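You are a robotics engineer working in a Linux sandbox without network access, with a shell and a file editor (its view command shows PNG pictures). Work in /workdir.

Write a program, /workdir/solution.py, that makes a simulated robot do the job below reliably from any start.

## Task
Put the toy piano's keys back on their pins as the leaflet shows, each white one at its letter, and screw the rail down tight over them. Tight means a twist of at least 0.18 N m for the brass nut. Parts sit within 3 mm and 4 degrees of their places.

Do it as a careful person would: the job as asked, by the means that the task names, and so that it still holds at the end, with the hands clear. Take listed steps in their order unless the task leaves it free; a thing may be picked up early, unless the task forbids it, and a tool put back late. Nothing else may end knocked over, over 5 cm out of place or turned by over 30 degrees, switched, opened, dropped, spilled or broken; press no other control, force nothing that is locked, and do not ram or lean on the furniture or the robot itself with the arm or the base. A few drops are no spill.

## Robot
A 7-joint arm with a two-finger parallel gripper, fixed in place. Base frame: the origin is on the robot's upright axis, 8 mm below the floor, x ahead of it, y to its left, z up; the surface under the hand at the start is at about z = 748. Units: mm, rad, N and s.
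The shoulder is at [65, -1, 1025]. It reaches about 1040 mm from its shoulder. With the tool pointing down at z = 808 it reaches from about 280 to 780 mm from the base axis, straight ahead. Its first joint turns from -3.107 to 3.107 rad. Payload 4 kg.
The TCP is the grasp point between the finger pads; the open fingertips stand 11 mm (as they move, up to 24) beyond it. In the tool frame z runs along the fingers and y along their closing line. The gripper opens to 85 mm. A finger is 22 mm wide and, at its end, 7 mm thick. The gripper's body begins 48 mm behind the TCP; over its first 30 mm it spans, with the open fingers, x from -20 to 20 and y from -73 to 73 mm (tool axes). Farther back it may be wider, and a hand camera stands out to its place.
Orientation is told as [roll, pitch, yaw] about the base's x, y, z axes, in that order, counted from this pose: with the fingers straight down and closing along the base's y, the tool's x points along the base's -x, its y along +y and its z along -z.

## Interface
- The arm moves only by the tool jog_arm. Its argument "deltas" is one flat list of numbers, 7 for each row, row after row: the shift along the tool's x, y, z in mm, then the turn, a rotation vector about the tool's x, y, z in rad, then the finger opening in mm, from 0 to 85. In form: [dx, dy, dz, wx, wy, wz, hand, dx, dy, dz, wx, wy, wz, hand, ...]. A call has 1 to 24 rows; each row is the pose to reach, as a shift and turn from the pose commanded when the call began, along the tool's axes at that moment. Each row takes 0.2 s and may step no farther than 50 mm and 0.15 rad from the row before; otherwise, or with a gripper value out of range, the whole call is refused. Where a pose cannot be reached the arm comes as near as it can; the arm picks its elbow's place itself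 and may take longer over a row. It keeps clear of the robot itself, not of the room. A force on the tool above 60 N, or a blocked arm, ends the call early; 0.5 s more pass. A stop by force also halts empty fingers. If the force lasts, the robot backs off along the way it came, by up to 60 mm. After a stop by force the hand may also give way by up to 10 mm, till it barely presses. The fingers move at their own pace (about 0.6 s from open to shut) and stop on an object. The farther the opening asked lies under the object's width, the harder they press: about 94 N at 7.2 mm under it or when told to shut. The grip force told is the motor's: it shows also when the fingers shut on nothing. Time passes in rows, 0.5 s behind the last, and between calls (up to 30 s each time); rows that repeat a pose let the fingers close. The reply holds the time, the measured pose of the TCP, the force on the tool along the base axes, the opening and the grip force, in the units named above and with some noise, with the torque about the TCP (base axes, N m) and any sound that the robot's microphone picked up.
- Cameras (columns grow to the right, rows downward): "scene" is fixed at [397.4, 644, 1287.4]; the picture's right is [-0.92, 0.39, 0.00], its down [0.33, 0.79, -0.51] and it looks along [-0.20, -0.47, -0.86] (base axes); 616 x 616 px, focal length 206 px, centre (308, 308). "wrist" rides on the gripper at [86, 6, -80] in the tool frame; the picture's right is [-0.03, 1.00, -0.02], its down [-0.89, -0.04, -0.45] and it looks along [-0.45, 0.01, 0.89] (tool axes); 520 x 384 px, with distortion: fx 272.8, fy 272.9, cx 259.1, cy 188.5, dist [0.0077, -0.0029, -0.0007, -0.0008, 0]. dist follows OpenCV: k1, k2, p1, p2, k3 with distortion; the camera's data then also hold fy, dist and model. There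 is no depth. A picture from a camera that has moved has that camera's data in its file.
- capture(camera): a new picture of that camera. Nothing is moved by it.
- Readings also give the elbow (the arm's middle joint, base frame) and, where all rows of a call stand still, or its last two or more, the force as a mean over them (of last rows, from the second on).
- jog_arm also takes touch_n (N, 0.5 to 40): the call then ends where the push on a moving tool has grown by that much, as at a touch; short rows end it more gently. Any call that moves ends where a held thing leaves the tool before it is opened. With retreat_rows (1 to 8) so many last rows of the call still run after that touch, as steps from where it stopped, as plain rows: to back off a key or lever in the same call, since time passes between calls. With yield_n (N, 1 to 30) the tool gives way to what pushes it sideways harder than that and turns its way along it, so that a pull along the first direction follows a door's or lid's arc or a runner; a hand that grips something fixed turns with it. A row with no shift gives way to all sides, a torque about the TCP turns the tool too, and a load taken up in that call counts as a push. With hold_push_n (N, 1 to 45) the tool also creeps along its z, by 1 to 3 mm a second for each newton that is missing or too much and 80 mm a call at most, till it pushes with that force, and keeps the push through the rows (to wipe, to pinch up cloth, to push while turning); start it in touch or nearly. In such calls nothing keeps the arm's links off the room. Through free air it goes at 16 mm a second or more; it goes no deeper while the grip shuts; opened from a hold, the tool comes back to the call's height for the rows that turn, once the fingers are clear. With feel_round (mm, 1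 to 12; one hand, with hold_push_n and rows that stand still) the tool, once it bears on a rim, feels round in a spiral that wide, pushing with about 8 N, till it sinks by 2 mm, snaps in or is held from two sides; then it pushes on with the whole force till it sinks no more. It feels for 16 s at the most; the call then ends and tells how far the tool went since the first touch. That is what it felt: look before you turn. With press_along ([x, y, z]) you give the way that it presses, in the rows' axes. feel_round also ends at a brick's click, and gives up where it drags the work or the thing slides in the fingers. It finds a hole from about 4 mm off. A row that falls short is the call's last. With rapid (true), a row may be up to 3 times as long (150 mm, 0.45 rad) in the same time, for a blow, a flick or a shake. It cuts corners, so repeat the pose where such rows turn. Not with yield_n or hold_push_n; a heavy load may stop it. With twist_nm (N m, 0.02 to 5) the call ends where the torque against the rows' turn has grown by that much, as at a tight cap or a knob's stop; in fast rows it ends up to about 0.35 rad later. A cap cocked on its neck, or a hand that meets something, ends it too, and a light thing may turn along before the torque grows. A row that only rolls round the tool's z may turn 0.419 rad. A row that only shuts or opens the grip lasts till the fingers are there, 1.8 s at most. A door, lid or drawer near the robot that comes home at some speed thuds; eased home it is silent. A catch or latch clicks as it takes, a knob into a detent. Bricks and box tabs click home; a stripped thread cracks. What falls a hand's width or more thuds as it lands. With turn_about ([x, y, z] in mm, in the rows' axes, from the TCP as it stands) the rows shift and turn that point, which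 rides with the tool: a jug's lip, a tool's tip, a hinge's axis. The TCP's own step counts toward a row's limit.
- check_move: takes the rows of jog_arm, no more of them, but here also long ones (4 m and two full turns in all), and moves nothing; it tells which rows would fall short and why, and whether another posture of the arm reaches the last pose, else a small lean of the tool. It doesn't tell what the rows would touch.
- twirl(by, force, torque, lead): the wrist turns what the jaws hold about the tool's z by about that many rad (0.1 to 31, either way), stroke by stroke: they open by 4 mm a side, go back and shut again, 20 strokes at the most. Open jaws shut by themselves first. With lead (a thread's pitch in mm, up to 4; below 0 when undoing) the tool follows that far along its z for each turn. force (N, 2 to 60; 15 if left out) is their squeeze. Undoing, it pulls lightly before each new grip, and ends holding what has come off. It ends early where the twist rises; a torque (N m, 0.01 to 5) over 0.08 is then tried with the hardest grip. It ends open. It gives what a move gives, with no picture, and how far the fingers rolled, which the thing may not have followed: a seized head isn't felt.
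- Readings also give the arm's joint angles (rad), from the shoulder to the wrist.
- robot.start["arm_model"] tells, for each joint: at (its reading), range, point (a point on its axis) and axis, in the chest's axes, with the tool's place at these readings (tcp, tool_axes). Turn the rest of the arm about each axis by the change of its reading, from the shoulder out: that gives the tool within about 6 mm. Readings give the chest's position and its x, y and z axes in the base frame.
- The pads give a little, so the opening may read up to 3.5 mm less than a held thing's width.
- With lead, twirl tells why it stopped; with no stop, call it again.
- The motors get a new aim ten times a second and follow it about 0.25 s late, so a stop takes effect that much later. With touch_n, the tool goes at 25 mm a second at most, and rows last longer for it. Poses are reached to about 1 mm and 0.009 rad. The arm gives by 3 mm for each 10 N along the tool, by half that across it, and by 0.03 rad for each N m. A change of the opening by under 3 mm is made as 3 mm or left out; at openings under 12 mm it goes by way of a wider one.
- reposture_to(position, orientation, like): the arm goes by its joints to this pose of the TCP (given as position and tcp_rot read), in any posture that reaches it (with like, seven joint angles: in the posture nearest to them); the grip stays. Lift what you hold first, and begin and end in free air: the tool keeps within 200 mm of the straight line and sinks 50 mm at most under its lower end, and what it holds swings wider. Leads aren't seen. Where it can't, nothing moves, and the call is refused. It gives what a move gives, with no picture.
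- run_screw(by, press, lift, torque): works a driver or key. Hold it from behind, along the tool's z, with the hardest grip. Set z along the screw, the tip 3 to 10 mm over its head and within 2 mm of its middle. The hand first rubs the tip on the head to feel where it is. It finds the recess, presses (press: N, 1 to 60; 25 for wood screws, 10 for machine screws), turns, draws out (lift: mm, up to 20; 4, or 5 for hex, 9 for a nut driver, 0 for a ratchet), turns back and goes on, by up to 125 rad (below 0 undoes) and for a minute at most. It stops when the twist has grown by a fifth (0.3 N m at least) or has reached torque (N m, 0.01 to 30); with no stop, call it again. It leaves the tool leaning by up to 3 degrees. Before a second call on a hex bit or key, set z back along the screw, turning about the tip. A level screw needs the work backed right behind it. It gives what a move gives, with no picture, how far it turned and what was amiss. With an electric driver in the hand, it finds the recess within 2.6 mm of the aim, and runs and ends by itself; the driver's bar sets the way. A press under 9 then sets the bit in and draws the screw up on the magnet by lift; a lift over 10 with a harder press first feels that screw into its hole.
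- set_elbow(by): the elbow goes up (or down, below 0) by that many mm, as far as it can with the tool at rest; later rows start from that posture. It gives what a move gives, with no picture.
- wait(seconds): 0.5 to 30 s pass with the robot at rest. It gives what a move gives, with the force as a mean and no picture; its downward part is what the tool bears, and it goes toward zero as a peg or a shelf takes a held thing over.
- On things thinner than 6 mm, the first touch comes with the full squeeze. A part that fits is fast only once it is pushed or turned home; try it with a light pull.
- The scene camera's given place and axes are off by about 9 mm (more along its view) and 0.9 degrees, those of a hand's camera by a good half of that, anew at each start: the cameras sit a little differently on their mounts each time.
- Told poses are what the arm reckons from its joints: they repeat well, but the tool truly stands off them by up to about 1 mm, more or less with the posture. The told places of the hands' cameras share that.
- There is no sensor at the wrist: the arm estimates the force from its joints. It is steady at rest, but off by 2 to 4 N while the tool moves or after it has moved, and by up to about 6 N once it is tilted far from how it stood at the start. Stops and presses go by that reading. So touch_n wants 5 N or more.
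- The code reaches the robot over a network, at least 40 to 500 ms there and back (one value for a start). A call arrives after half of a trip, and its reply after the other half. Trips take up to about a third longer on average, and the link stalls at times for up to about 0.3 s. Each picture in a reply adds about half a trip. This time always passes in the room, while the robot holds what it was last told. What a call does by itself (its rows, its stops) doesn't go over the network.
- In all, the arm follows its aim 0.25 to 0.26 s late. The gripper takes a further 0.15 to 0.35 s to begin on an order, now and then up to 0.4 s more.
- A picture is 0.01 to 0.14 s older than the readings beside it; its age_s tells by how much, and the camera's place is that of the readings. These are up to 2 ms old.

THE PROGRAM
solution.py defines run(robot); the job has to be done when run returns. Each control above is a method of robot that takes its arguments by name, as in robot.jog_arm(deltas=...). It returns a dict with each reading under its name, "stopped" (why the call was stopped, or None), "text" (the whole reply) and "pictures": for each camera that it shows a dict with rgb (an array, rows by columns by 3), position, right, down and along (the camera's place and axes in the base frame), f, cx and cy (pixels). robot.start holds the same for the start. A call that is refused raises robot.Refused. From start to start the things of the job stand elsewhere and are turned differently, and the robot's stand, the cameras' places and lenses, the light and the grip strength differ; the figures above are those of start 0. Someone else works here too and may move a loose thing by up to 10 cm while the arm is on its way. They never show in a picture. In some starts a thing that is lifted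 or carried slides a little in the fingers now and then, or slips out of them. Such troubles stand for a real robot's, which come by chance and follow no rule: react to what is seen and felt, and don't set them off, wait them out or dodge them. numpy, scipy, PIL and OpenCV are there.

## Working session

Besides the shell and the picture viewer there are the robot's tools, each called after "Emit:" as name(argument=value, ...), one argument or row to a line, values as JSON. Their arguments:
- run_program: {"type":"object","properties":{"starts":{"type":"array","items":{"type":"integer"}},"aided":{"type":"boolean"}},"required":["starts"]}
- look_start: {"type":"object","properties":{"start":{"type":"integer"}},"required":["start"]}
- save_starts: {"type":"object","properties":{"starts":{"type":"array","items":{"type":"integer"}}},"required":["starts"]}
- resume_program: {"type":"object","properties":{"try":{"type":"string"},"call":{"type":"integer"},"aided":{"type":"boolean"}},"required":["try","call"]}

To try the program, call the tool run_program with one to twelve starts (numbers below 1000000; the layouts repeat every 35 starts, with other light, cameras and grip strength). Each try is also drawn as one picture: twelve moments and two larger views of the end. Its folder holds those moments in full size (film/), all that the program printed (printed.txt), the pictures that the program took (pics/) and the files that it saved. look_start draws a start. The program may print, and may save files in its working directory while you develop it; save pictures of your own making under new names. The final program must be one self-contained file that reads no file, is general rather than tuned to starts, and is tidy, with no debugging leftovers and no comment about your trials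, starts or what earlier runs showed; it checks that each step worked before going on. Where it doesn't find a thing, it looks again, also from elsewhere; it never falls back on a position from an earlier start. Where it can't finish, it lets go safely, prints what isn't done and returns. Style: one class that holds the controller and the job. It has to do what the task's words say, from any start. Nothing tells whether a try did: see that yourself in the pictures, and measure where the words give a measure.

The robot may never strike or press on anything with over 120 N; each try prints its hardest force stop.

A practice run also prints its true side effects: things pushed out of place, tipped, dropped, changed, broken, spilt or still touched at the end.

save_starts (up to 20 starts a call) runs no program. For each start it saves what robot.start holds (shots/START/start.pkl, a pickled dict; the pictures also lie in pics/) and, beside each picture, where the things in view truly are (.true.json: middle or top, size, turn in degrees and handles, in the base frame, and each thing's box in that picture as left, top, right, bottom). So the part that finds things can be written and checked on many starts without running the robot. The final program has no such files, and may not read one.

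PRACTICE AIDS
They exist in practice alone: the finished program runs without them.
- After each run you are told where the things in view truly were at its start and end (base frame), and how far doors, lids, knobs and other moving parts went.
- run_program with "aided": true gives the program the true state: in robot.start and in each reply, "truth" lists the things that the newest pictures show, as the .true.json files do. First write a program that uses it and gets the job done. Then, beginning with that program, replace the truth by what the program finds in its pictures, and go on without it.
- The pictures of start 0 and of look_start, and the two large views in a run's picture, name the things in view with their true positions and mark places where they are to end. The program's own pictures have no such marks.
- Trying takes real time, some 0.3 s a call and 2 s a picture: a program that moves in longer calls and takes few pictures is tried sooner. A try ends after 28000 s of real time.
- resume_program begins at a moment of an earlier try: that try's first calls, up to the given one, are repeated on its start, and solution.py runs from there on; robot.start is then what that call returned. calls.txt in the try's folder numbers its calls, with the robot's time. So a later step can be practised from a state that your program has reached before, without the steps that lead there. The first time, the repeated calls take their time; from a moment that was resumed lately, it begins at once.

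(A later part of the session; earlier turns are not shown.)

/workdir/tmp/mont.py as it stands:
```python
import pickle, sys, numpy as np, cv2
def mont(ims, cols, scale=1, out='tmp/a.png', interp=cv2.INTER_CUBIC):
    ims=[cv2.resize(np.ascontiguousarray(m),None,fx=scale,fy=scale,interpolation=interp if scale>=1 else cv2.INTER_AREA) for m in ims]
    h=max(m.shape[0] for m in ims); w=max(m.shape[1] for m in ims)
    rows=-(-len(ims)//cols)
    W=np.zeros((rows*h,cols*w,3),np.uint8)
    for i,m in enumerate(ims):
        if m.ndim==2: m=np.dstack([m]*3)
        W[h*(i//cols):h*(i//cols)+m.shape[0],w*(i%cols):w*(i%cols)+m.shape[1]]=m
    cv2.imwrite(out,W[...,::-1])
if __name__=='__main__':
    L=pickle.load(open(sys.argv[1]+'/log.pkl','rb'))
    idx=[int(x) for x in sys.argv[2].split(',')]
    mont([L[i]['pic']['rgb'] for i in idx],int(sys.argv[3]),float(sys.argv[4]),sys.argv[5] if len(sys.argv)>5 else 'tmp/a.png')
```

```bash
cd /workdir && cat src/c_parts.py; cat src/z_debug.py; cat tmp/lib.py
```

```text
# ---------------------------------------------------------------- finding parts

LOOSE = (8, 8, 8, 0.06, 0.06, 0.05)
FREE = (10, 10, 15, 0.2, 0.2, 0.1)


def has_colour(colours, name):
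    """Which of the colours could be the named paint, in any light."""
    r, g, b = np.moveaxis(np.log(np.maximum(colours, 0) + 8), -1, 0)
    if name in LETTER_HUES:
        hsv = cv2.cvtColor(colours[None], cv2.COLOR_RGB2HSV)[0]
        off = np.abs((hsv[:, 0] - LETTER_HUES[name] + 180) % 360 - 180)
        return (off < (36 if name in "FB" else 19)) & (hsv[:, 1] > 0.13)
    return {"wood": (r - b > 0.05) & (np.abs(r - g - 0.15) < 0.25) & (g - b < 0.8),
            "white": (np.abs(r - b) < 0.25) & (np.abs(r - g) < 0.16) & (g > np.log(95)),
            "black": (np.abs(r - b) < 0.36) & (np.abs(r - g) < 0.22) & (g < np.log(170)) | (b + r < 2 * np.log(42)),
            "red": (r - g > 0.4) & (np.abs(g - b) < 0.45),
            "brass": ((g - b > 0.2) | (g > np.log(255))) & (r - g > -0.1)}[name]


def paint_match(view, shape, pose, size, blinds=()):
    """From 0 to 1, how well the picture shows the least certain of the shape's colours."""
    shares, cast = [], np.ones(3, np.float32)
    for name, points in shape.paint.items():
        points = carry(pose, points * size)
        points = points[in_sight(view, points, [(pose, grown(shape.boxes * size, -0.05)), *blinds])]
        if len(points) > 1:
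            colours = sample(view.image, project(view, points))
            shares.append(has_colour(colours / cast, name).mean())
            if name == "white":
                cast = np.median(colours, axis=0) + 1
    return min(1.0, min(shares, default=0) / 0.45)


def share_in_sight(view, part, size, blinds=()):
    points = carry(part.pose, SHAPES[part.kind].skin[::7] * size)
    return in_sight(view, points[points[:, 2] > part.middle[2]], blinds).mean()


def make_part(kind, pose, size, score=1.0, view=None):
    return SimpleNamespace(kind=kind, pose=pose, score=score, view=view, boxes=SHAPES[kind].boxes * size,
                           middle=carry(pose, SHAPES[kind].middle * size))


def fit_part(views, kind, pose, size, spread, reaches=(4, 3, 2, 1.5), blinds=()):
    """A part fitted to pictures, with a score from 0 to 1 for its edges and colours."""
    pose, share = fit_pose(views, SHAPES[kind], pose, size, spread, reaches, blinds)
    colour = np.mean([paint_match(view, SHAPES[kind], pose, size, blinds) for view in views])
    return make_part(kind, pose, size, share * (0.5 + 0.5 * colour), views[-1])


def blobs(view, layer, radius, level, least):
    """Where the layer has peaks of about that radius, as points on the level, strongest first."""
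    radius *= view.focal[0] / norm(on_level(view, view.centre, level) - view.pose[:3, 3])
    blob = cv2.GaussianBlur(layer, None, 0.6 * radius) - cv2.GaussianBlur(layer, None, 1.3 * radius)
    peaks = (blob == ndimage.maximum_filter(blob, 5)) & (blob > least)
    points = on_level(view, np.argwhere(peaks)[np.argsort(-blob[peaks]), ::-1].astype(float), level)
    return points[in_sight(view, points)]


def find_holes(view, level, size):
    """Dark spots with a lighter ring all round them: each with the kinds of part it may be in."""
    points = blobs(view, -np.log(view.image[..., 0] + 40), 2.2 * size, level, 0.025)
    if len(points) == 0:
        return []
    circle = np.array(ring(0 * Z, size))[:, :3]
    middle, near, far = (sample(view.image, project(view, points[:, None] + r * circle)) for r in (0, 4.8, 8))
    dark = middle[:, 0, 0] < 0.84 * np.sort(near[..., 0])[:, 1] - 6
    even = np.ptp(np.c_[far[..., 0], near[..., 0].mean(1)], axis=1) < 0.5 * (far[..., 0].mean(1) - middle[:, 0, 0])
    colours = np.median(near, axis=1)
    wood, red, brass = (has_colour(colours, name) for name in ("wood", "red", "brass"))
    return [(points[i], (WHITES + ["black"]) * int(wood[i]) + ["rail"] * int(red[i]) + ["nut"] * int(brass[i] & even[i]))
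            for i in np.flatnonzero(dark)]


def best_turn(view, shape, point, hole, size):
    """The level pose with the shape's hole at point that lays its top edges best on the picture's."""
    edges = shape.edges[shape.edges[:, 2] == hole[2]]
    across = unit(np.cross(edges[:, 3:6], Z)) * 2
    flanks = (edges[:, :3] + np.array([across, -across]) - hole) * size
    turns = Rotation.from_rotvec(np.radians(np.arange(0, 360, 1.5))[:, None] * Z).as_matrix()
    colours = np.sqrt(sample(view.image, project(view, point + flanks @ turns.swapaxes(1, 2)[:, None])))
    merit = np.minimum(norm(colours[:, 0] - colours[:, 1]), 2.0).mean(1)
    return frame(point, turns[merit.argmax()]) @ frame(-hole * size)


def upright_parts(view, level, size, wanted):
    """The parts that show a hole in their top, at points where wanted(point) holds."""
    parts = []
    for point, kinds in find_holes(view, level, size):
        if not wanted(point):
            continue
        best = None
        for kind in kinds:
            shape = SHAPES[kind]
            hole = NUT_HEIGHT * Z if kind == "nut" else KEY_HEIGHT * Z + STUD_X * Y * (kind == "rail")
            pose = best_turn(view, shape, point, hole, size)
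            if paint_match(view, shape, pose, size) > 0.3:
                part = fit_part([view], kind, pose, size, LOOSE)
                best = part if best is None or part.score > best.score else best
        if best and best.score > 0.6 and share_in_sight(view, best, size) > 0.85:
            parts.append(best)
    return parts


def bar_clues(view, kind, level, size):
    """Level poses at a key's seam or the rail's middle, from the colours beside straight edges."""
    detector = cv2.createLineSegmentDetector()
    found = [detector.detect(np.sqrt(255 * view.image[..., c]).astype(np.uint8))[0] for c in (0, 2)]
    ends = np.concatenate([np.zeros((0, 1, 4)), *(f for f in found if f is not None)]).reshape(-1, 2, 2)
    a, b = on_level(view, ends, level).swapaxes(0, 1)
    keep = (norm(b - a) > 16) & (norm(b - a) < 270) & (norm(a - view.pose[:3, 3]) < 600)
    if not keep.any():
        return []
    ways = np.concatenate([unit(b - a)[keep] * sign for sign in (1, -1, 1, -1)])
    sides = np.repeat([5, 5, -5, -5], keep.sum())[:, None] * np.cross(ways, Z)
    along = np.arange(-130, 131)[:, None] * 2 * size
    points = (np.tile((a + b)[keep] / 2, (4, 1)) + sides)[:, None] + along * ways[:, None]
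    seen = in_sight(view, points.reshape(-1, 3)).reshape(points.shape[:2])
    colours = sample(view.image, project(view, points))
    r, _, b = np.moveaxis(np.log(colours + 8), -1, 0)

    def mean(layer, start, end):
        layer = has_colour(colours, layer) & seen if isinstance(layer, str) else layer
        smooth = ndimage.uniform_filter1d(layer.astype(np.float32), (end - start) // 2, mode="constant")
        return np.roll(smooth, -round((start + end) / 4), 1)

    def seam(layer):
        return mean("wood", 12, 40) * np.clip(mean(layer, 0, 16) - mean(layer, -16, 0), 0, 3) ** 0.5

    if kind == "rail":
        score = mean("red", -118, 118) ** 4 * (1 - mean("red", 120, 140)) * (1 - mean("red", -140, -120))
    elif kind == "black":
        score = mean("black", -44, -2) ** 2 * seam(r)
    else:
        score = mean("white", -80, -2) ** 2 * seam(4 * (r - b))
    columns = score[:, 70:-70].argmax(1) + 70
    score = score[np.arange(len(score)), columns]
    return [frame(points[row, columns[row]], (heading(ways[row]) - np.pi / 2) * Z)
            for row in np.argsort(-score) if score[row] > 0.3]


def tumbled_parts(view, kind, level, size, wanted):
    """Guesses, best first, at a part of the kind that may lie on any face, its middle near the level."""
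    if kind == "nut":
        _, g, b = np.moveaxis(np.log(view.image + 8), -1, 0)
        points = [point for point, _ in find_holes(view, level, size)] + list(blobs(view, g - b, 10, level, 0.08))
        clues, anchor = [frame(point) for point in points], NUT_HEIGHT / 2 * Z
        leans = [frame(turn=step * np.pi / 6 * Z) @ frame(turn=tilt * X)
                 for tilt, count in ((0, 1), (0.45, 12), (0.9, 12), (np.pi / 2, 6)) for step in range(count)]
    else:
        clues, anchor = bar_clues(view, kind, level, size), KEY_HEIGHT / 2 * Z + SEAM * Y * (kind != "rail")
        leans = [frame(turn=pitch * X) @ frame(turn=roll * np.pi * Y)
                 for pitch in (0, 0.25, -0.25) for roll in (0, 0.2, -0.2, 0.5, -0.5, 1)]
    parts, tried = [], []
    for clue in clues:
        offs = [inverse(other) @ clue for other in tried]
        if len(tried) > 11 or not wanted(clue[:3, 3]) or any(norm(o[:3, 3]) < 9 and o[0, 0] > 0.998 for o in offs):
            continue
        tried.append(clue)
        for lean in leans:
            plane = np.cross(clue[:3, 3] - view.pose[:3, 3], clue[:3, 1]) @ clue[:3, :3]
            skew = np.clip(lean[2, 1] * plane[2] / plane[0], -0.4, 0.4) * (kind != "nut")
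            pose = clue @ frame(turn=skew * Z) @ lean @ frame(-anchor * size)
            pose = best_shift(view, SHAPES[kind], pose, size, lattice(1.3 * clue[:3, 0], 1.3 * clue[:3, 1], 9))
            if paint_match(view, SHAPES[kind], pose, size) > 0.6:
                parts.append(fit_part([view], kind, pose, size, FREE))
    return sorted((part for part in parts if part.score > 0.55), key=lambda part: -part.score)


def triangulated(part, view, size):
    """A part that one picture shows, fitted to that picture and a second one together."""
    ray = unit(part.middle - part.view.pose[:3, 3])
    pose = best_shift(view, SHAPES[part.kind], part.pose, size, np.arange(-24, 25)[:, None] * ray)
    return fit_part([part.view, view], part.kind, pose, size, FREE, (6, 5, 4, 3, 2, 1.5))


def clash(part, other, size):
    """Whether two parts claim the same room."""
    points = carry(part.pose, SHAPES[part.kind].skin[::5] * size)
    return norm(part.middle - other.middle) < 10 or np.mean(box_distance(points, other.pose, other.boxes) < -1.5) > 0.06


def weeded(parts, size, newest=None):
    """The parts without those that stand where a likelier one does, or one that the newest view shows."""
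    kept = []
    for part in sorted(parts, key=lambda part: -part.score - 0.1 * (part.view is newest)):
        if not any(clash(part, other, size) for other in kept):
            kept.append(part)
    return kept

import pickle, time, traceback
np.set_printoptions(precision=2, suppress=True, linewidth=200)
def show(p): return np.r_[p[:3, 3], np.degrees(turn_of(p))].round(1)
def experiment(job): job.run()
class Spy:
    def __init__(s, robot):
        s._r = robot; s.start = robot.start; s.Refused = robot.Refused; s.log = []; s.last = robot.start; s.txt = open('replies.txt', 'w'); s.n = 0
    def __getattr__(s, name):
        f = getattr(s._r, name)
        def call(**kw):
            r = f(**kw)
            if name == 'capture':
                p = dict(r['pictures'][kw['camera']])
                p['png'] = cv2.imencode('.png', p.pop('rgb'))[1]
                s.log.append(dict(cam=kw['camera'], pic=p, truth=r.get('truth'), opening=s.last['opening'], clock=s.last['clock'],
                                  tag='/'.join(x.name for x in traceback.extract_stack()[-7:-2]),
                                  state={k: getattr(getattr(s, '__dict__').get('job'), k, None) for k in ('mount', 'case', 'size', 'bracket', 'board')}))
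            elif 'position' in r: s.last = r
            s.n += 1
            where = '/'.join(x.name for x in traceback.extract_stack()[-6:-1])
            if name == 'capture': s.txt.write(f"{s.n} PIC {len(s.log) - 1} {where}\n")
            else:
                kw = {k: (len(v) // 7, np.round(v[-7:], 2).tolist()) if k == 'deltas' else v for k, v in kw.items()}
                s.txt.write(f"{s.n} {name} {where} {kw} -> " + ' '.join(f"{k}={v}" for k, v in r.items() if k not in ('text', 'truth', 'pictures', 'chest position', 'chest axes')) + (' TEXT ' + r['text'][r['text'].find('chest axes') + 60:][:700].replace('\n', ' | ') if name != 'jog_arm' or 'hold_push_n' in kw else '') + '\n')
            s.txt.flush()
            return r
        return call
def run(robot):
    spy = Spy(robot); t0 = time.time()
    job = spy.job = PianoJob(spy)
    try:
        experiment(job)
    finally:
        pickle.dump(spy.log, open('log.pkl', 'wb'))
        print('real', round(time.time() - t0), 'cpu', round(time.process_time()), 'pics', len(spy.log))
import sys,pickle,time,json,glob,os; sys.path.insert(0,'/workdir/tmp')
from mont import mont
for _f in sorted(glob.glob('/workdir/src/[a-e]_*.py')): exec(compile(open(_f).read(),_f,'exec'))
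np.set_printoptions(precision=2, suppress=True, linewidth=200)
def draw(v,shape,pose,size,sc=1,im=None,col=(0,255,0)):
    if im is None: im=cv2.resize(v.image.astype(np.uint8),None,fx=sc,fy=sc,interpolation=cv2.INTER_CUBIC)
    f=find_edges(v,shape,pose,size,2)
    if f:
        for p in project(v,carry(pose,f.points*size)): cv2.circle(im,tuple(np.round(((p+.5)*sc-.5)*16).astype(int)),10,col,-1,cv2.LINE_AA,4)
    return im
def load(run):
    L=pickle.load(open(f'/workdir/runs/{run}/log.pkl','rb')); V=[]
    st=L[-1]['state']
    for l in L:
        p=dict(l['pic']); p['rgb']=cv2.imdecode(p['png'],1)
        v=make_view(p); v.l=l
        if l['cam']=='wrist':
            v.pose=v.told@st['mount']; v.tool=v.told@inverse(st['bracket']); v.blinds=[(v.tool,grown(hand_boxes(l['opening']),1.5))]
        V.append(v)
    return V,SimpleNamespace(**st)
def recal(V,st):
    vs=V[2:8]
    poses=[fit_pose([v],case_shape(),st.case,st.size,(3,3,3,.02,.02,.02),(3,2,1.5))[0] for v in vs]
    st.case,st.size,st.mount,sh=calibrate(vs,poses,st.size,st.mount)
    for v in V:
        if v.l['cam']=='wrist': v.pose=v.told@st.mount
    return sh
PN=('white piano key', 'black piano key', 'stop rail', 'brass nut')
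def tpose(t,size):
    off={'w':36,'bl':13.5}.get(t['name'][:1] if t['name'][0]=='w' else t['name'][:2],0)*size
    return frame((*t['centre'][:2],t['foot_top_z'][0]),np.radians(t['yaw']+90*(t['name']=='stop rail'))*Z)@frame((0,off,0))
def dboxes(v,pose,boxes,sc,im=None,col=(255,255,0)):
    if im is None: im=cv2.resize(v.image.astype(np.uint8),None,fx=sc,fy=sc,interpolation=cv2.INTER_CUBIC)
    for b in boxes:
        C=np.array([[b[i,0],b[j,1],b[k,2]] for i in (0,1) for j in (0,1) for k in (0,1)])
        for a in range(8):
            for d in (1,2,4):
                if not a&d:
                    P=carry(pose,np.linspace(C[a],C[a|d],12)); ok=carry(inverse(v.pose),P)[:,2]>15
                    if ok.sum()>1: cv2.polylines(im,[np.round(((project(v,P[ok])+.5)*sc-.5)*16).astype(np.int32)],False,col,1,cv2.LINE_AA,4)
    return im
def show(p): return np.r_[p[:3, 3], np.degrees(turn_of(p))].round(1)
def mkjob(st):
    j=PianoJob.__new__(PianoJob); j.board=None; j.__dict__.update(vars(st)); j.shoulder=np.array([60,0,1025.]); j.piano=CASE; j.parts=[]; j.held=None; j.lost=None; j.todo=list(SEATS); j.opening=85; return j
```

```bash
cd /workdir && sed -n 1,380p src/d_ctrl.py
```

```text
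# ---------------------------------------------------------------- the job

def make_seat(name, kind, place, top, yaw=0.0):
    """A part's place in the piano.  top is the height of the pin or stud that it goes over."""
    return SimpleNamespace(name=name, kind=kind, pose=frame(place, yaw * Z), entry=top - place[2])


# The leaflet's steps, in its order.
SEATS = [*(make_seat(f"key {name}", name, (PIN_X[name], 0, 0), PIN_TOP) for name in WHITES),
         *(make_seat(f"key {name}", "black", (PIN_X[name], 0, 0), PIN_TOP) for name in NAMES if "#" in name),
         make_seat("rail", "rail", (0, STUD_Y, KEY_HEIGHT), STUD_TOP, np.pi / 2),
         make_seat("bass nut", "nut", (-STUD_X, STUD_Y, 2 * KEY_HEIGHT), STUD_TOP),
         make_seat("treble nut", "nut", (STUD_X, STUD_Y, 2 * KEY_HEIGHT), STUD_TOP)]
# Where to look for loose parts, in the piano's frame.
SURVEY = [(-250, 20), (-260, -130), (0, -160), (270, -140), (250, 10), (420, -10), (-420, -40)]
TIGHT = 0.3
THREAD = 1.0
TOUCH = 10.0


class Unfinished(Exception):
    """The job can't be carried on."""


class Setback(Exception):
    """A step didn't work and has to be begun again."""


class PianoJob:
    """Drives the arm and its cameras through the leaflet's steps."""

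    def __init__(self, robot):
        self.robot = robot
        self.read(robot.start)
        self.aim = self.tool
        self.opening = min(85.0, self.reply["opening"])
        self.shoulder = np.array(self.reply["chest position"]) + (60, 0, 0)
        self.bracket = inverse(self.tool) @ make_view(self.picture("wrist")).told
        self.mount = np.eye(4)
        self.case = frame((TABLE_GUESS + 42) * Z)
        self.size = SIZE_GUESS
        self.piano = CASE
        self.board = None
        self.parts = []
        self.held = None
        self.lost = None
        self.todo = list(SEATS)

    def run(self):
        try:
            self.find_case()
            self.survey()
            while self.todo:
                self.install(self.todo[0])
                self.todo.pop(0)
        except (Unfinished, Setback, self.robot.Refused) as trouble:
            print(f"Stopped: {trouble}. Not done: {', '.join(seat.name for seat in self.todo)}.")
            if self.held:
                self.put_down(raised(self.aim, -self.lowest(self.aim) + self.level(-BED_HEIGHT - MAT_HEIGHT)))
        self.move(raised(self.aim, max(0, self.level(130) - self.lowest(self.aim))))

    def install(self, seat):
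        """Brings a part to its seat, beginning again after each setback."""
        for _ in range(10):
            try:
                if self.held:
                    self.lay_aside()
                self.pick(self.find(seat.kind))
                self.insert(seat)
                break
            except Setback as setback:
                print(f"{seat.name}: {setback}")
        else:
            raise Unfinished(f"the {seat.name} can't be put in")
        if seat.kind == "nut":
            self.tighten(seat)
        self.piano = joined(self.piano, SHAPES[seat.kind], seat.pose)

    # ------------------------------------------------------------ the room

    def level(self, height):
        """The base frame's z at a height over the key bed."""
        return self.case[2, 3] + height * self.size

    def place_of(self, seat):
        return self.case @ frame(seat.pose[:3, 3] * self.size, seat.pose[:3, :3])

    def off_piano(self, point):
        """How far a point lies outside the piano, seen from above."""
        x, y, _ = carry(inverse(self.case), point) / self.size
        return max(abs(x) - 119, y - 92, -130 - y)

    def ground(self):
        table = [[(-2000, -2000, -200), (2000, 2000, -(BED_HEIGHT + MAT_HEIGHT) * self.size)]]
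        return [(self.case, np.array(table))] + ([self.board] if self.board else [])

    def leaflet(self):
        """The room behind the piano in which the leaflet stands."""
        return self.case @ frame((0, 120, -28), -0.42 * X), np.array([[(-270, 0, 0), (270, 200, 330)]])

    def obstacles(self, but=None):
        pins = [[(-89, -2, 0), (85, 2, PIN_TOP)],
                *([(x - 3, STUD_Y - 3, 0), (x + 3, STUD_Y + 3, STUD_TOP)] for x in (-STUD_X, STUD_X))]
        return [(self.case, np.r_[self.piano.boxes, pins] * self.size), self.leaflet(),
                *((part.pose, part.boxes) for part in self.parts if part is not but)]

    def lowest(self, tool):
        """The height of the lowest point of the hand and its load at a pose."""
        points = hand_skin(round(self.opening))
        if self.held:
            points = np.r_[points, carry(self.held.pose, SHAPES[self.held.kind].skin * self.size)]
        return carry(tool, points)[:, 2].min()

    # ------------------------------------------------------------ moving

    def read(self, reply):
        self.reply = reply
        self.tool = frame(reply["position"], Rotation.from_euler("xyz", reply["tcp_rot"]).as_matrix() @ DOWN)
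        return reply

    def is_at(self, pose, distance=3.0, angle=0.03):
        off = inverse(pose) @ self.tool
        return norm(off[:3, 3]) < distance and norm(turn_of(off)) < angle

    def follow(self, poses, **options):
        """Leads the tool through poses, one row each.  Returns why it stopped, or None."""
        for first in range(0, len(poses), 24):
            rows = poses[first:first + 24]
            steps = [inverse(self.aim) @ pose for pose in rows]
            deltas = [float(v) for step in steps for v in (*step[:3, 3], *turn_of(step), self.opening)]
            stopped = self.read(self.robot.jog_arm(deltas=deltas, **options))["stopped"]
            # The commanded pose isn't told, so it is reckoned from the rows and the readings.
            off = inverse(rows[-1]) @ self.tool
            self.aim = frame(rows[-1][:3, 3], turn_of(rows[-1])) @ frame(off[:3, 3] / 2, turn_of(off) / 2)
            if self.held and self.reply["opening"] < self.held.width - 3:
                self.lost, self.held = self.tool[:3, 3], None
            if stopped or not self.is_at(rows[-1]):
                self.aim = self.tool
                return stopped or "short"
        return None

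    def twist(self, pose):
        """How far the wrist is turned from the middle of its range at a pose."""
        wrist = carry(pose, -310 * Z) - self.shoulder
        upright = frame(turn=unit(np.cross(Z, pose[:3, 2])) * np.arccos(min(1, -pose[2, 2]))) @ pose
        return wrap(heading(upright[:, 0]) - heading(wrist))

    def path(self, goal, stride):
        """Rows straight to a pose, turning the way round that the wrist allows."""
        start, shift = self.aim, goal[:3, 3] - self.aim[:3, 3]
        before, joint = self.twist(start), self.reply["joint angles"][6]
        if abs(before) > 1.5 and abs(joint) > 1.5 and before * joint < 0:
            before -= np.sign(before) * 2 * np.pi
        axis = np.cross(start[:3, 2], goal[:3, 2])
        lean = unit(axis) * np.arctan2(norm(axis), start[:3, 2] @ goal[:3, 2])
        spin = turn_of(inverse(frame(turn=lean) @ start) @ goal)[2]
        after = before - spin + wrap(self.twist(goal) - before + spin)
        if abs(after) > max(np.pi + 0.15, abs(before) + 0.1):
            spin += np.sign(after) * 2 * np.pi
        count = int(max(norm(shift) / stride, np.hypot(spin, norm(lean)) / 0.13)) + 1
        shares = np.arange(1, count + 1) / count
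        if count > 2 and stride > 20:
            shares = np.r_[shares - 0.5 / count, 1]
        return [frame(start[:3, 3] + u * shift, u * lean) @ frame(turn=start[:3, :3]) @ frame(turn=u * spin * Z)
                for u in shares]

    def move(self, goal, opening=None, stride=45.0, rest=0, **options):
        """Goes straight to a pose.  Returns why it stopped, or None."""
        if opening is not None:
            self.opening = opening
        holding, poses = self.held, self.path(goal, stride)
        stopped = self.follow(poses + poses[-1:] * rest, **options)
        if holding and not self.held:
            raise Setback("it slipped out of the fingers")
        return stopped

    def travel(self, goal, opening=None):
        """Goes to a pose in free air, by way of a height at which nothing is in the way."""
        if not self.is_at(goal, 20, 0.2):
            rise = self.level(STUD_TOP) + 12 - self.lowest(self.aim)
            if rise > 2:
                self.move(raised(self.aim, rise))
            over = raised(goal, max(0, self.level(STUD_TOP) + 12 - self.lowest(goal)))
            if self.move(over, opening, rest=1) and self.move(over, rest=1):
                self.unwind(over)
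        if not self.is_at(goal, 1.5, 0.015) or opening not in (None, self.opening):
            self.move(goal, opening, rest=1)

    def unwind(self, goal):
        """Reaches a pose by changing the arm's posture, where a straight move fell short."""
        self.move(raised(self.aim, max(0, self.level(170) - self.lowest(self.aim))))
        over = self.within_reach(raised(goal, max(0, self.level(170) - self.lowest(goal))), goal[:3, 3])
        like = [heading(over[:3, 3] - self.shoulder), 0.6, 0, 1.5, 0, 1.0, np.clip(self.twist(over), -2.9, 2.9)]
        angles = Rotation.from_matrix(over[:3, :3] @ DOWN).as_euler("xyz")
        print('unwind', self.reply["joint angles"], like)  #DBG
        try:
            self.read(self.robot.reposture_to(position=over[:3, 3].tolist(), orientation=angles.tolist(),
                                              like=[float(angle) for angle in like]))
        except self.robot.Refused as refusal:
            print(f"No other posture: {refusal}")
        self.aim = self.tool
        self.move(goal, rest=1)

    def within_reach(self, pose, pivot):
        """The pose, leaning about the pivot as far as the arm's length asks for."""
        outward = unit((pivot - self.shoulder) * (1, 1, 0))
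        for _ in range(40):
            span = norm(carry(pose, [-310 * Z, -390 * Z]) - self.shoulder)
            if span.min() > 270 and span.max() < 722:
                break
            pose = swung(pose, pivot, 0.02 * np.sign(span[0] - 500) * np.cross(outward, Z))
        return pose

    def grip(self, opening):
        self.move(self.aim, opening, rest=1)

    def feel(self, goal):
        """Goes slowly to a pose.  Returns how far short of it something stopped the tool."""
        for _ in range(2):
            calm = np.array(self.reply["force"])
            if not self.move(goal, stride=5, touch_n=TOUCH) or norm(self.reply["force"] - calm) > 0.6 * TOUCH:
                break
        return norm(self.tool[:3, 3] - goal[:3, 3])

    # ------------------------------------------------------------ looking

    def picture(self, camera):
        return self.robot.capture(camera=camera)["pictures"][camera]

    def snap(self):
        view = make_view(self.picture("wrist"))
        view.pose = view.told @ self.mount
        view.tool = view.told @ inverse(self.bracket)
        view.blinds = [(view.tool, grown(hand_boxes(self.reply["opening"])[:-1], 1.0))]
        return view

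    def look(self, target, distance, yaw, slant=0.0):
        """A picture of target from the side yaw, slant off the vertical."""
        camera = self.bracket @ self.mount
        sight = camera[:3, :3] @ unit(np.array([0, -0.12, 1]))
        lean = -np.arctan2(sight[0], sight[2]) - slant
        pose = frame(target, yaw * Z) @ frame(turn=np.pi * X) @ frame(turn=lean * Y)
        return self.look_from(self.within_reach(pose @ frame(-distance * sight - camera[:3, 3]), target))

    def look_from(self, pose, opening=None):
        while self.board and hand_room(pose, 85, [self.leaflet()]) < 10:
            pose = frame(-10 * self.case[:3, 1]) @ pose
        self.travel(pose, opening)
        return self.snap()

    def find_case(self):
        """Finds the case and calibrates the hand camera on it."""
        height = self.case[2, 3]
        guess, _ = spot_case(make_view(self.picture("scene")), (200, 0, height), 750, self.size)
        spots = [guess[:3, 3]] + [np.array([560 * np.cos(a), 560 * np.sin(a), height]) for a in (0.8, 0, -0.8, 1.5)]
        for spot in spots:
            for _ in range(2):
                view = self.look(spot, 420, heading(spot))
                case, score = spot_case(view, spot, 400, self.size)
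                spot, off = case[:3, 3], norm(case[:3, 3] - spot)
                if score < 0.1 or off < 90:
                    break
            if score > 0.2 and self.measure_case(view, raised(case, -12)):
                return
        raise Unfinished("the piano is not to be seen")

    def measure_case(self, overview, guess):
        case, share = align_case(overview, CASE, guess, self.size)
        if share < 0.65:
            return False
        views, poses = [overview], [case]
        back = heading(case[:, 1])
        for distance, side, slant in ((240, 1.5, 0.6), (230, 1.1, -0.1), (230, -1.1, -0.1), (240, -1.5, 0.6),
                                      (215, 0, 0.35)):
            view = self.look(carry(case, (0, -30, 0)), distance, back + side, slant)
            pose, share = align_case(view, CASE, case, self.size)
            if share > 0.7:
                views.append(view)
                poses.append(pose)
        if len(views) < 5:
            return False
        *result, share = calibrate(views, poses, self.size, self.mount)
        print('calib', len(views), round(share, 2), round(result[1], 3), result[0][:3,3], result[2][:3,3], turn_of(result[2])*1000)  #DBG
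        if share > 0.8:
            self.case, self.size, self.mount = result
        return share > 0.8

    def track_case(self, view, blinds):
        """The piano's pose in a close picture.  It is followed if it has shifted."""
        case, share = fit_pose([view], self.piano, self.case, self.size, (2, 2, 0.1, 2e-4, 2e-4, 0.01),
                               (5, 3, 2, 1.5), blinds)
        print('   case', show(inverse(self.case) @ case), round(share, 2))  #DBG
        if share < 0.6:
            for slant in (0, 0.3):
                view = self.look(self.case[:3, 3], 380, heading(self.case[:, 1]), slant)
                guess, _ = spot_case(view, self.case[:3, 3] + 12 * Z, 350, self.size)
                case, share = align_case(view, self.piano, raised(guess, -12), self.size)
                if share > 0.6:
                    break
            else:
                raise Unfinished("the piano is no longer to be seen")
        self.case = frame((*case[:2, 3], self.case[2, 3]), heading(case[:, 0]) * Z)

    def survey(self):
        """Looks round the piano for the loose parts and the outline of the mat."""
        views = [self.look(carry(self.case, (x, y, 0)), 330, heading(self.case[:, 1])) for x, y in SURVEY[:-1]]
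        self.board = find_board(views, raised(self.case, -BED_HEIGHT * self.size), self.size)
        for view in views:
            self.observe(view)
        print('board', show(inverse(self.case) @ self.board[0]), self.board[1][0, 1], sorted((p.kind, round(float(p.score), 2)) for p in self.parts))  #DBG

    def observe(self, view):
        """Brings what is known of the loose parts up to date with a picture."""
        kept = []
        for part in self.parts:
            blinds = self.obstacles(but=part)
            if norm(part.middle - view.pose[:3, 3]) > 420 or share_in_sight(view, part, self.size, blinds) < 0.8:
                kept.append(part)
                continue
            part = fit_part([view], part.kind, part.pose, self.size, (4, 4, 2, 0.04, 0.04, 0.04), blinds=blinds)
            if part.score > 0.66:
                kept.append(self.settled(part))

        def wanted(point):
            sure = [part for part in kept if part.view is view and part.score > 0.85]
            return self.off_piano(point) > 0 and self.is_vacant(point, sure)

        fresh = upright_parts(view, self.level(-5), self.size, wanted)
        self.parts = weeded(kept + [self.settled(part) for part in fresh if part.score > 0.7], self.size, view)

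    def is_vacant(self, point, parts):
        """Whether a point lies in the working area, and on none of the parts."""
        x, y, _ = carry(inverse(self.case), point)
        return (abs(x) < 600 and -330 < y < (160 if abs(x) < 200 else 260)
                and room(point[None], [(part.pose, part.boxes) for part in parts]) > 5)

    def settled(self, part):
        """The part, moved along the line of sight so that it rests on the ground, if it nearly does."""
        gap = room(carry(raised(part.pose, 10), SHAPES[part.kind].skin * self.size), self.ground()) - 10
        ray = part.middle - part.view.pose[:3, 3]
        if not -7 < gap < 4:
            return part
        return make_part(part.kind, frame(-gap * ray / ray[2]) @ part.pose, self.size, part.score, part.view)

    def known(self, kind):
        return [part for part in self.parts if part.kind == kind]

    def find(self, kind):
        """The loose part of a kind that is to be taken next."""
        needed = sum(seat.kind == kind for seat in self.todo)
        if self.lost is not None:
            spot, self.lost = np.r_[self.lost[:2], self.level(0)], None
            for side in (0, 1.3):
                if len(self.known(kind)) < needed:
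                    self.search(kind, needed, [spot], side)
        for side in (0, 1.3, -1.3):
            if not self.known(kind):
                self.search(kind, 1, [carry(self.case, (x, y, 0)) for x, y in SURVEY + [(0, 0)]], side)
        if not self.known(kind):
            raise Unfinished(f"a part ({kind}) is not to be found")
        return min(self.known(kind), key=lambda part: self.best_grip(part).cost - 10 * part.score
                   - 100 * (self.off_piano(part.middle) < 0))

    def search(self, kind, count, spots, side):
        """Looks at the spots till count parts of a kind are known, however they lie."""
        views = []
        for spot in spots:
            views.append(self.look(spot, 300, heading(self.case[:, 1]) + side))
            self.observe(views[-1])
            if len(self.known(kind)) >= count:
                return
        guesses = [part for view in views for part in self.guesses(view, kind, lambda point: True)]
        for guess in weeded(guesses, self.size)[:4]:
            self.examine(guess)
            if len(self.known(kind)) >= count:
                return

    def guesses(self, view, kind, near):
```

```bash
cd /workdir && sed -n 380,710p src/d_ctrl.py
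```

```text
    def guesses(self, view, kind, near):
        """Where a picture may show a part of a kind that isn't known yet, on the ground or the piano."""
        parts = []
        for height, low, high in ((-13, 0, 1000), (22, -1000, 30)):
            parts += tumbled_parts(view, kind, self.level(height), self.size, lambda point: near(point)
                                   and low < self.off_piano(point) < high and self.is_vacant(point, self.parts))
        return sorted(filter(self.is_possible, parts), key=lambda part: -part.score)

    def is_possible(self, part, slack=8):
        """Whether a part lies neither deep in the ground nor in anything else."""
        points = carry(part.pose, SHAPES[part.kind].skin[::5] * self.size)
        seated = [make_part(seat.kind, self.place_of(seat), self.size) for seat in SEATS[:-len(self.todo)]]
        return room(points, self.ground()) > -slack and not any(clash(part, other, self.size)
                                                                for other in self.parts + seated)

    def examine(self, guess):
        """Looks at a guessed part from two sides and takes note of it if both pictures agree."""
        outward = unit((guess.middle - self.shoulder) * (1, 1, 0))
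        along = outward if guess.kind == "nut" else unit(guess.pose[:3, 1] * (1, 1, 0))
        across = np.cross(along, Z) * np.sign(along @ outward)
        over = grip_pose(guess.middle + 110 * Z, across, -Z, 85) @ frame(-20 * X)
        views = [self.look_from(self.within_reach(frame(side * across) @ over, guess.middle), 85) for side in (-85, 85)]
        parts = []
        for view, other in (views, views[::-1]):
            guesses = self.guesses(view, guess.kind, lambda point: norm((point - guess.middle)[:2]) < 50)
            parts += [triangulated(part, other, self.size) for part in guesses[:12]]
        best = max((part for part in parts if self.is_possible(part, 3)), key=lambda part: part.score, default=None)
        print('examine', guess.kind, guess.middle, round(guess.score, 2), best and (round(best.score, 2), best.middle, best.pose[2, :3]))  #DBG
        if best and best.score > 0.68:
            self.parts.append(best)

    # ------------------------------------------------------------ picking up

    def holds(self, part):
        """The ways to hold a part as it lies, in its own frame: (cost, point, closing, approach, width)."""
        up, kind = part.pose[2, :3], part.kind
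        stem, head = SHAPES[kind].boxes[[0, -1]]
        if kind == "nut":
            axis = Z if up[2] > 0 else -Z
            if abs(up[2]) > 0.95:
                return [(cost, NUT_HEIGHT / 2 * Z - depth * axis, np.array([np.cos(a), np.sin(a), 0]), -axis, 26)
                        for a in np.arange(24) * np.pi / 12 for cost, depth in ((0, 3), (2, -1.5))]
            closing = unit(np.cross(up, Z))
            return [(share, NUT_HEIGHT / 2 * Z + height * up, side * closing, -unit(axis + share * up), 26)
                    for side in (1, -1) for share in (0, 0.5, 1, 2) for height in (-2, 2)]
        if kind == "rail":
            stations = [(0.03 * abs(y - 20), y) for y in (20, 5, 35, -15, 55, -35)]
        elif kind == "black":
            stations = [(0, -29), (0.2, -23), (0.2, -36), (0.5, -44), (1, -52), (3, -62), (4, 10), (4, 24), (5, 36)]
        else:
            stations = [(0, -37), (0.2, -29), (0.3, -46), (0.6, -22), (1.5, -76), (4, -8), (4, 8), (4.5, 24),
                        (4.5, -92), (6, -106), (6, 36)]
        holds = []
        for cost, y in stations:
            left, right = (head if kind in WHITES and y < SHOULDER else stem)[:, 0]
            if abs(up[0]) < 0.75:
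                face = Z * np.sign(up[2])
                height = KEY_HEIGHT / 2 + 2.5 * face[2] * (kind != "rail")
                holds += [(cost + 2 * share + 4 * (side < 0), ((left + right) / 2, y, height), side * face[2] * X,
                           -unit(face + share * up), right - left)
                          for side in (1, -1) for share in ((0,) if abs(up[1]) < 0.2 else (0, 1))]
                if kind == "black" and y < -20 and up[2] > 0:
                    holds.append((cost + 6, (0, y, KEY_HEIGHT + 2.5), X, -Z, 11.4))
            elif kind != "black":
                x = right - 6 if up[0] > 0 else left + 6
                cost = 0.03 * abs(y + 76) + 3 * (y > SHOULDER) if kind in WHITES else cost
                holds += [(cost, (x, y, KEY_HEIGHT / 2), side * Z, -np.sign(up[0]) * X, KEY_HEIGHT) for side in (1, -1)]
            elif y < -20:
                holds += [(cost + 6, (0, y, SHARP_HEIGHT / 2), side * Z, -up, SHARP_HEIGHT) for side in (1, -1)]
        if kind == "black" and abs(up[0]) >= 0.75:
            corner = np.array([np.sign(up[0]), 0, 1])
            holds += [(0, (2 * corner[0], -35, 24.2), side * Y, -unit(corner), 52) for side in (1, -1)]
        return holds

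    def best_grip(self, part):
        """The tool's pose and opening for taking a part, with the most room and the least trouble."""
        obstacles = [(pose, boxes) for pose, boxes in self.obstacles(but=part) + self.ground()
                     if box_distance(part.middle[None], pose, boxes)[0] < 200]
        grips = []
        for cost, point, closing, approach, width in self.holds(part):
            point, width = np.multiply(point, self.size), width * self.size
            square = part.pose @ grip_pose(point, closing, approach, width)
            tool = self.within_reach(square, carry(part.pose, point))
            lean = norm(tool[:3, 2] - square[:3, 2])
            cost += 8 * lean + 60 * max(0, 0.68 + tool[2, 2])
            cost += abs(self.twist(tool)) * (0.5 if part.kind == "nut" else 0.1)
            grips.append(SimpleNamespace(tool=tool @ frame(5 * lean * Z), square=square, width=width, cost=cost))
        best = None
        for grip in sorted(grips, key=lambda grip: grip.cost):
            for penalty, play in ((0, 16), (0.7, 10), (2, 6)):
                if best and grip.cost + penalty > best.cost:
                    break
                free = hand_room(grip.tool, grip.width + play, obstacles)
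                cost = grip.cost + penalty + 1.5 * max(0, 3 - free) + 15 * (free < 0.5)
                if best is None or cost < best.cost:
                    best = SimpleNamespace(**{**vars(grip), "cost": cost}, opening=grip.width + play, free=free)
        return best

    def facing(self, part):
        """The rail with its frame turned so that the wrist need not twist far; other parts as they are."""
        if part.kind == "rail" and (part.middle - self.shoulder) @ part.pose[:3, 1] < 0:
            part.pose = part.pose @ frame(turn=np.pi * Z)
        return part

    def close_in(self, part):
        """Goes over a part and looks at it there.  Returns the part as seen, and how to take it."""
        for _ in range(4):
            grip = self.best_grip(self.facing(part))
            view = self.look_from(grip.tool @ frame(-80 * Z), grip.opening + 10)
            self.observe(view)
            near = [other for other in self.known(part.kind) if norm(other.middle - part.middle) < 130]
            if not near:
                self.lost = part.middle
                raise Setback("it is no longer where it was")
            before, part = part, min(near, key=lambda other: norm(other.middle - part.middle))
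            if norm(part.middle - before.middle) < 12:
                break
        if part.kind == "rail" and part.pose[:3, 1] @ before.pose[:3, 1] < 0:
            part.pose = part.pose @ frame(turn=np.pi * Z)
        return part, self.best_grip(part)

    def pick(self, part):
        part, grip = self.close_in(part)
        print(part.kind, 'pick', round(part.score, 2), show(inverse(self.case) @ part.pose)[:3], part.pose[2, :2], 'cost', round(grip.cost, 1), 'free', round(grip.free, 1), (inverse(part.pose) @ grip.tool)[:3, 3], 't', self.reply['clock'])  #DBG
        ready = grip.tool @ frame(-26 * Z)
        if not self.is_at(grip.tool @ frame(-80 * Z), 15, 0.15):
            self.travel(grip.tool @ frame(-80 * Z), grip.opening)
        self.move(ready, grip.opening, stride=20, rest=1)
        if not self.is_at(ready, 4, 0.06) or self.feel(grip.tool) > 2.5:
            self.move(self.aim @ frame(-50 * Z))
            raise Setback("the fingers didn't get round it")
        self.grip(grip.width - 6.5)
        if not -3.5 < self.reply["opening"] - grip.width < 2.5:
            self.grip(grip.opening)
            self.move(self.aim @ frame(-50 * Z))
            raise Setback("the fingers didn't close on it")
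        self.parts = [other for other in self.parts if other is not part]
        pitch = turn_of(inverse(grip.square) @ grip.tool)[1]
        square = grip.square @ swung(np.eye(4), tip_reach(grip.width) * Z, pitch * Y)
        self.held = SimpleNamespace(kind=part.kind, pose=inverse(square) @ part.pose, width=self.reply["opening"])
        self.move(raised(self.aim, 35), stride=18)

    # ------------------------------------------------------------ putting down

    def check_hold(self):
        """Takes a picture and measures in it how the part sits in the fingers."""
        view, held = self.snap(), self.held
        blinds = [(self.case, self.piano.boxes * self.size)]
        best = fit_part([view], held.kind, view.tool @ held.pose, self.size, (2, 3, 2, 0.04, 0.03, 0.03),
                        (6, 4, 3, 2, 1.5), blinds)
        if best.score < 0.8:
            shifts = lattice(0.7 * view.tool[:3, 0], 0.25 * view.tool[:3, 2], 32)[::3]
            for pitch in np.arange(-0.7, 0.71, 0.07):
                pose = view.tool @ swung(held.pose, (tip_reach(held.width) - 3) * Z, pitch * Y)
                pose = best_shift(view, SHAPES[held.kind], pose, self.size, shifts)
                part = fit_part([view], held.kind, pose, self.size, (2, 3, 3, 0.06, 0.03, 0.03), blinds=blinds)
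                best = part if part.score > best.score + 0.02 else best
        print('   held', show(inverse(held.pose) @ inverse(view.tool) @ best.pose), round(best.score, 2))  #DBG
        if best.score < 0.6:
            raise Setback("it doesn't sit in the fingers as it should")
        held.pose = inverse(view.tool) @ best.pose
        return best

    def put_down(self, goal):
        """Lowers the held part to a pose of the tool, or till it touches, and lets go."""
        held, self.held = self.held, None
        self.feel(goal)
        self.release(held)

    def release(self, held):
        self.held, self.lost = None, self.tool[:3, 3]
        self.grip(held.width + 6)
        self.move(self.aim @ frame(-55 * Z), stride=20, rest=1)

    def lay_aside(self):
        """Sets the held part down on a free spot of the mat, as nearly upright as the hand can."""
        held, shape = self.held, SHAPES[self.held.kind]
        tool = inverse(held.pose)
        if held.kind == "nut" and tool[2, 2] > 0:
            held.pose = held.pose @ frame(NUT_HEIGHT * self.size * Z, np.pi * X)
            tool = inverse(held.pose)
        if tool[2, 2] > 0.5:
            lean = frame(turn=(np.pi - 1.0) * Y)
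        else:
            excess = max(0, np.arccos(np.clip(-tool[2, 2], -1, 1)) - 1.0)
            lean = frame(turn=excess * unit(np.cross(Z, tool[:3, 2])))
        skin = shape.skin[::3] * self.size
        lean = frame(-carry(lean, shape.middle * self.size) * (1, 1, 0) - carry(lean, skin)[:, 2].min() * Z) @ lean
        mat, ((_, corner),) = self.board
        obstacles, options = self.obstacles(), []
        for x in np.arange(-corner[0] + 45, corner[0] - 44, 20):
            for y in np.arange(-corner[1] + 45, corner[1] - 44, 20):
                for yaw in np.arange(8) * np.pi / 4:
                    pose = mat @ frame((x, y, 0), yaw * Z) @ lean
                    goal, points = pose @ tool, carry(pose, skin)
                    if self.off_piano(goal[:3, 3]) < 20 or (np.abs(carry(inverse(mat), points)[:, :2]) > corner[:2] - 15).any():
                        continue
                    cost = norm(goal[:3, 3] - self.tool[:3, 3]) / 100 + 1.5 * abs(self.twist(goal))
                    options.append((cost + 50 * (self.within_reach(goal, goal[:3, 3]) is not goal), goal, points))
        best = (np.inf, None)
        for cost, goal, points in sorted(options, key=lambda option: option[0]):
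            if cost < best[0]:
                cost += max(0, 28 - room(points, obstacles))
            if cost < best[0]:
                best = min(best, (cost + 3 * max(0, 8 - hand_room(goal, held.width + 6, obstacles)), goal),
                           key=lambda option: option[0])
        print('lay aside', round(best[0], 1), show(inverse(self.case) @ best[1] @ held.pose))  #DBG
        self.travel(raised(best[1], 30))
        self.put_down(best[1])

    def tool_for(self, seat):
        """The tool's pose at which the held part is in its seat."""
        place, tool = self.place_of(seat), inverse(self.held.pose)
        if seat.kind == "nut":
            place = place @ frame(turn=(np.pi / 2 - heading(tool[:, 0])) * Z)
        if seat.kind == "rail" and place[:3, 1] @ (self.tool @ self.held.pose)[:3, 1] < 0:
            place = place @ frame(turn=np.pi * Z)
        return place @ tool

    def release_height(self, seat):
        """How far over its seat the part has to be let go, for the fingers to stay clear."""
        goal = self.tool_for(seat)
        camera_at_hole = seat.kind in ("nut", "rail") or self.held.pose[0, 1] > 0
        if goal[2, 2] < -0.95 and camera_at_hole:
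            for height in np.arange(0.5, 11):
                if hand_room(raised(goal, height), self.held.width + 6, self.obstacles()[:1]) > 0.8:
                    return height
        raise Setback("it has to be taken another way")

    def line_up(self, seat):
        """Brings the held part just over its pin or studs, going by pictures that show both."""
        entry = seat.entry * self.size
        self.release_height(seat)
        self.travel(raised(self.tool_for(seat), entry + 16))
        for attempt in range(4):
            part = self.check_hold()
            self.track_case(part.view, [(part.pose, grown(part.boxes, 1.0))])
            self.release_height(seat)
            over = raised(self.tool_for(seat), entry + 4)
            if attempt > 0 and self.is_at(over, 2.5, 0.025):
                break
            self.travel(over)
        holes = carry(self.held.pose, np.array([-Y, Y]) * STUD_X * self.size * (seat.kind == "rail"))
        for _ in range(4):
            if norm((carry(self.tool, holes) - carry(over, holes))[:, :2]).max() < 0.6:
                break
            self.move(over)

    def insert(self, seat):
        """Lowers the held part over its pin or studs, lets go, and sees that it sits there."""
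        # A nut only slides over the stud's plain end; the other parts go all the way down.
        stop = 6.5 * (seat.kind == "nut")
        for nudge in ((0, 0), (0, 0), (1, 0), (-1, 0), (0, 1), (0, -1)):
            self.line_up(seat)
            place = self.tool_for(seat) @ self.held.pose
            low = max(self.release_height(seat), stop)
            shift = frame(self.case[:3, :2] @ nudge)
            if any(nudge):
                self.move(shift @ self.aim)
            short = self.feel(shift @ raised(self.tool_for(seat), low))
            try:
                off = inverse(place) @ self.check_hold().pose
            except Setback:
                self.move(raised(self.aim, 40), stride=10)
                raise
            print('   down', round(short, 1), low, show(off), self.reply['force'])  #DBG
            if norm(off[:2, 3]) < 3 and off[2, 3] < low + 4 and norm(off[2, :2]) < 0.1:
                break
            self.move(raised(self.aim, seat.entry + 6 - low - short), stride=10)
        else:
            raise Setback("it doesn't go on")
        self.release(self.held)
        if self.height_over(seat) > stop + 2.2 and seat.kind != "nut":
            self.press_home(seat)
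        self.lost = None

    def height_over(self, seat):
        """How far the highest end of a part stands over its seat, by a new picture."""
        view, place = self.snap(), self.place_of(seat)
        blinds = [(self.case, self.piano.boxes * self.size)]
        fits = [fit_part([view], seat.kind, raised(place, height), self.size, (0.3, 0.3, 3, 0.04, 0.02, 0.01),
                         (3, 2, 1.5), blinds) for height in (0, 3, 6, 9)]
        part = max(fits, key=lambda fit: fit.score)
        off = inverse(place) @ part.pose
        print('   seated', show(off), round(part.score, 2))  #DBG
        if part.score < 0.6 or norm(off[:2, 3]) > 3:
            raise Setback("it isn't in its place")
        return carry(off, part.boxes[0] * Y)[:, 2].max()

    def press_home(self, seat):
        """Presses a part that stands too high down with the shut fingers."""
        height = (SHARP_HEIGHT if seat.kind == "black" else KEY_HEIGHT) * self.size
        for y in {"rail": (-80, 80, 0), "black": (-20, -45)}.get(seat.kind, (-17, -85)):
            goal = self.place_of(seat) @ grip_pose(np.array([0, y * self.size, height]), X, -Z, 0)
            self.travel(raised(goal, 25), 0.0)
            self.feel(raised(goal, -6))
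            print('   press', (self.tool - goal)[2, 3], self.reply['force'])  #DBG
        self.move(raised(goal, 50), 20.0, rest=2)
        if self.height_over(seat) > 2.8:
            raise Setback("it doesn't go all the way down")

    def tighten(self, seat):
        """Runs a nut down its stud till the twist shows that it is tight on the rail."""
        width = 2 * NUT_RADIUS * self.size
        for _ in range(3):
            height = max(0.0, self.height_over(seat))
            goal = self.place_of(seat) @ grip_pose((height + 4) * Z, X, -Z, width)
            self.travel(raised(goal, 20), width + 8)
            self.feel(goal)
            for _ in range(6):
                stopped = self.read(self.robot.twirl(by=31, torque=TIGHT, lead=THREAD))["stopped"]
                self.aim, self.opening = self.tool, self.reply["opening"]
                print('   twirl', stopped, self.reply.get('fingers rolled'), show(inverse(self.place_of(seat)) @ self.tool)[:3])  #DBG
                if stopped:
                    break
            self.move(raised(self.aim, 30), stride=15)
            self.travel(raised(goal, 55))
            if stopped and "torque asked" in stopped and self.height_over(seat) < 2:
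                return
        raise Unfinished(f"the {seat.name} doesn't get tight")


def run(robot):
    PianoJob(robot).run()
```

```bash
cd /workdir && cat > build.sh <<'EOF'
#!/bin/bash
# usage: build.sh [exp file] | final
cd /workdir
if [ "$1" = final ]; then cat src/[a-e]_*.py | grep -v '#DBG$' > solution.py; else cat src/[a-e]_*.py src/z_debug.py $1 > solution.py; fi
python3 -m py_compile solution.py && wc -l solution.py
EOF
chmod +x build.sh && ./build.sh
```

```text
1434 solution.py
```

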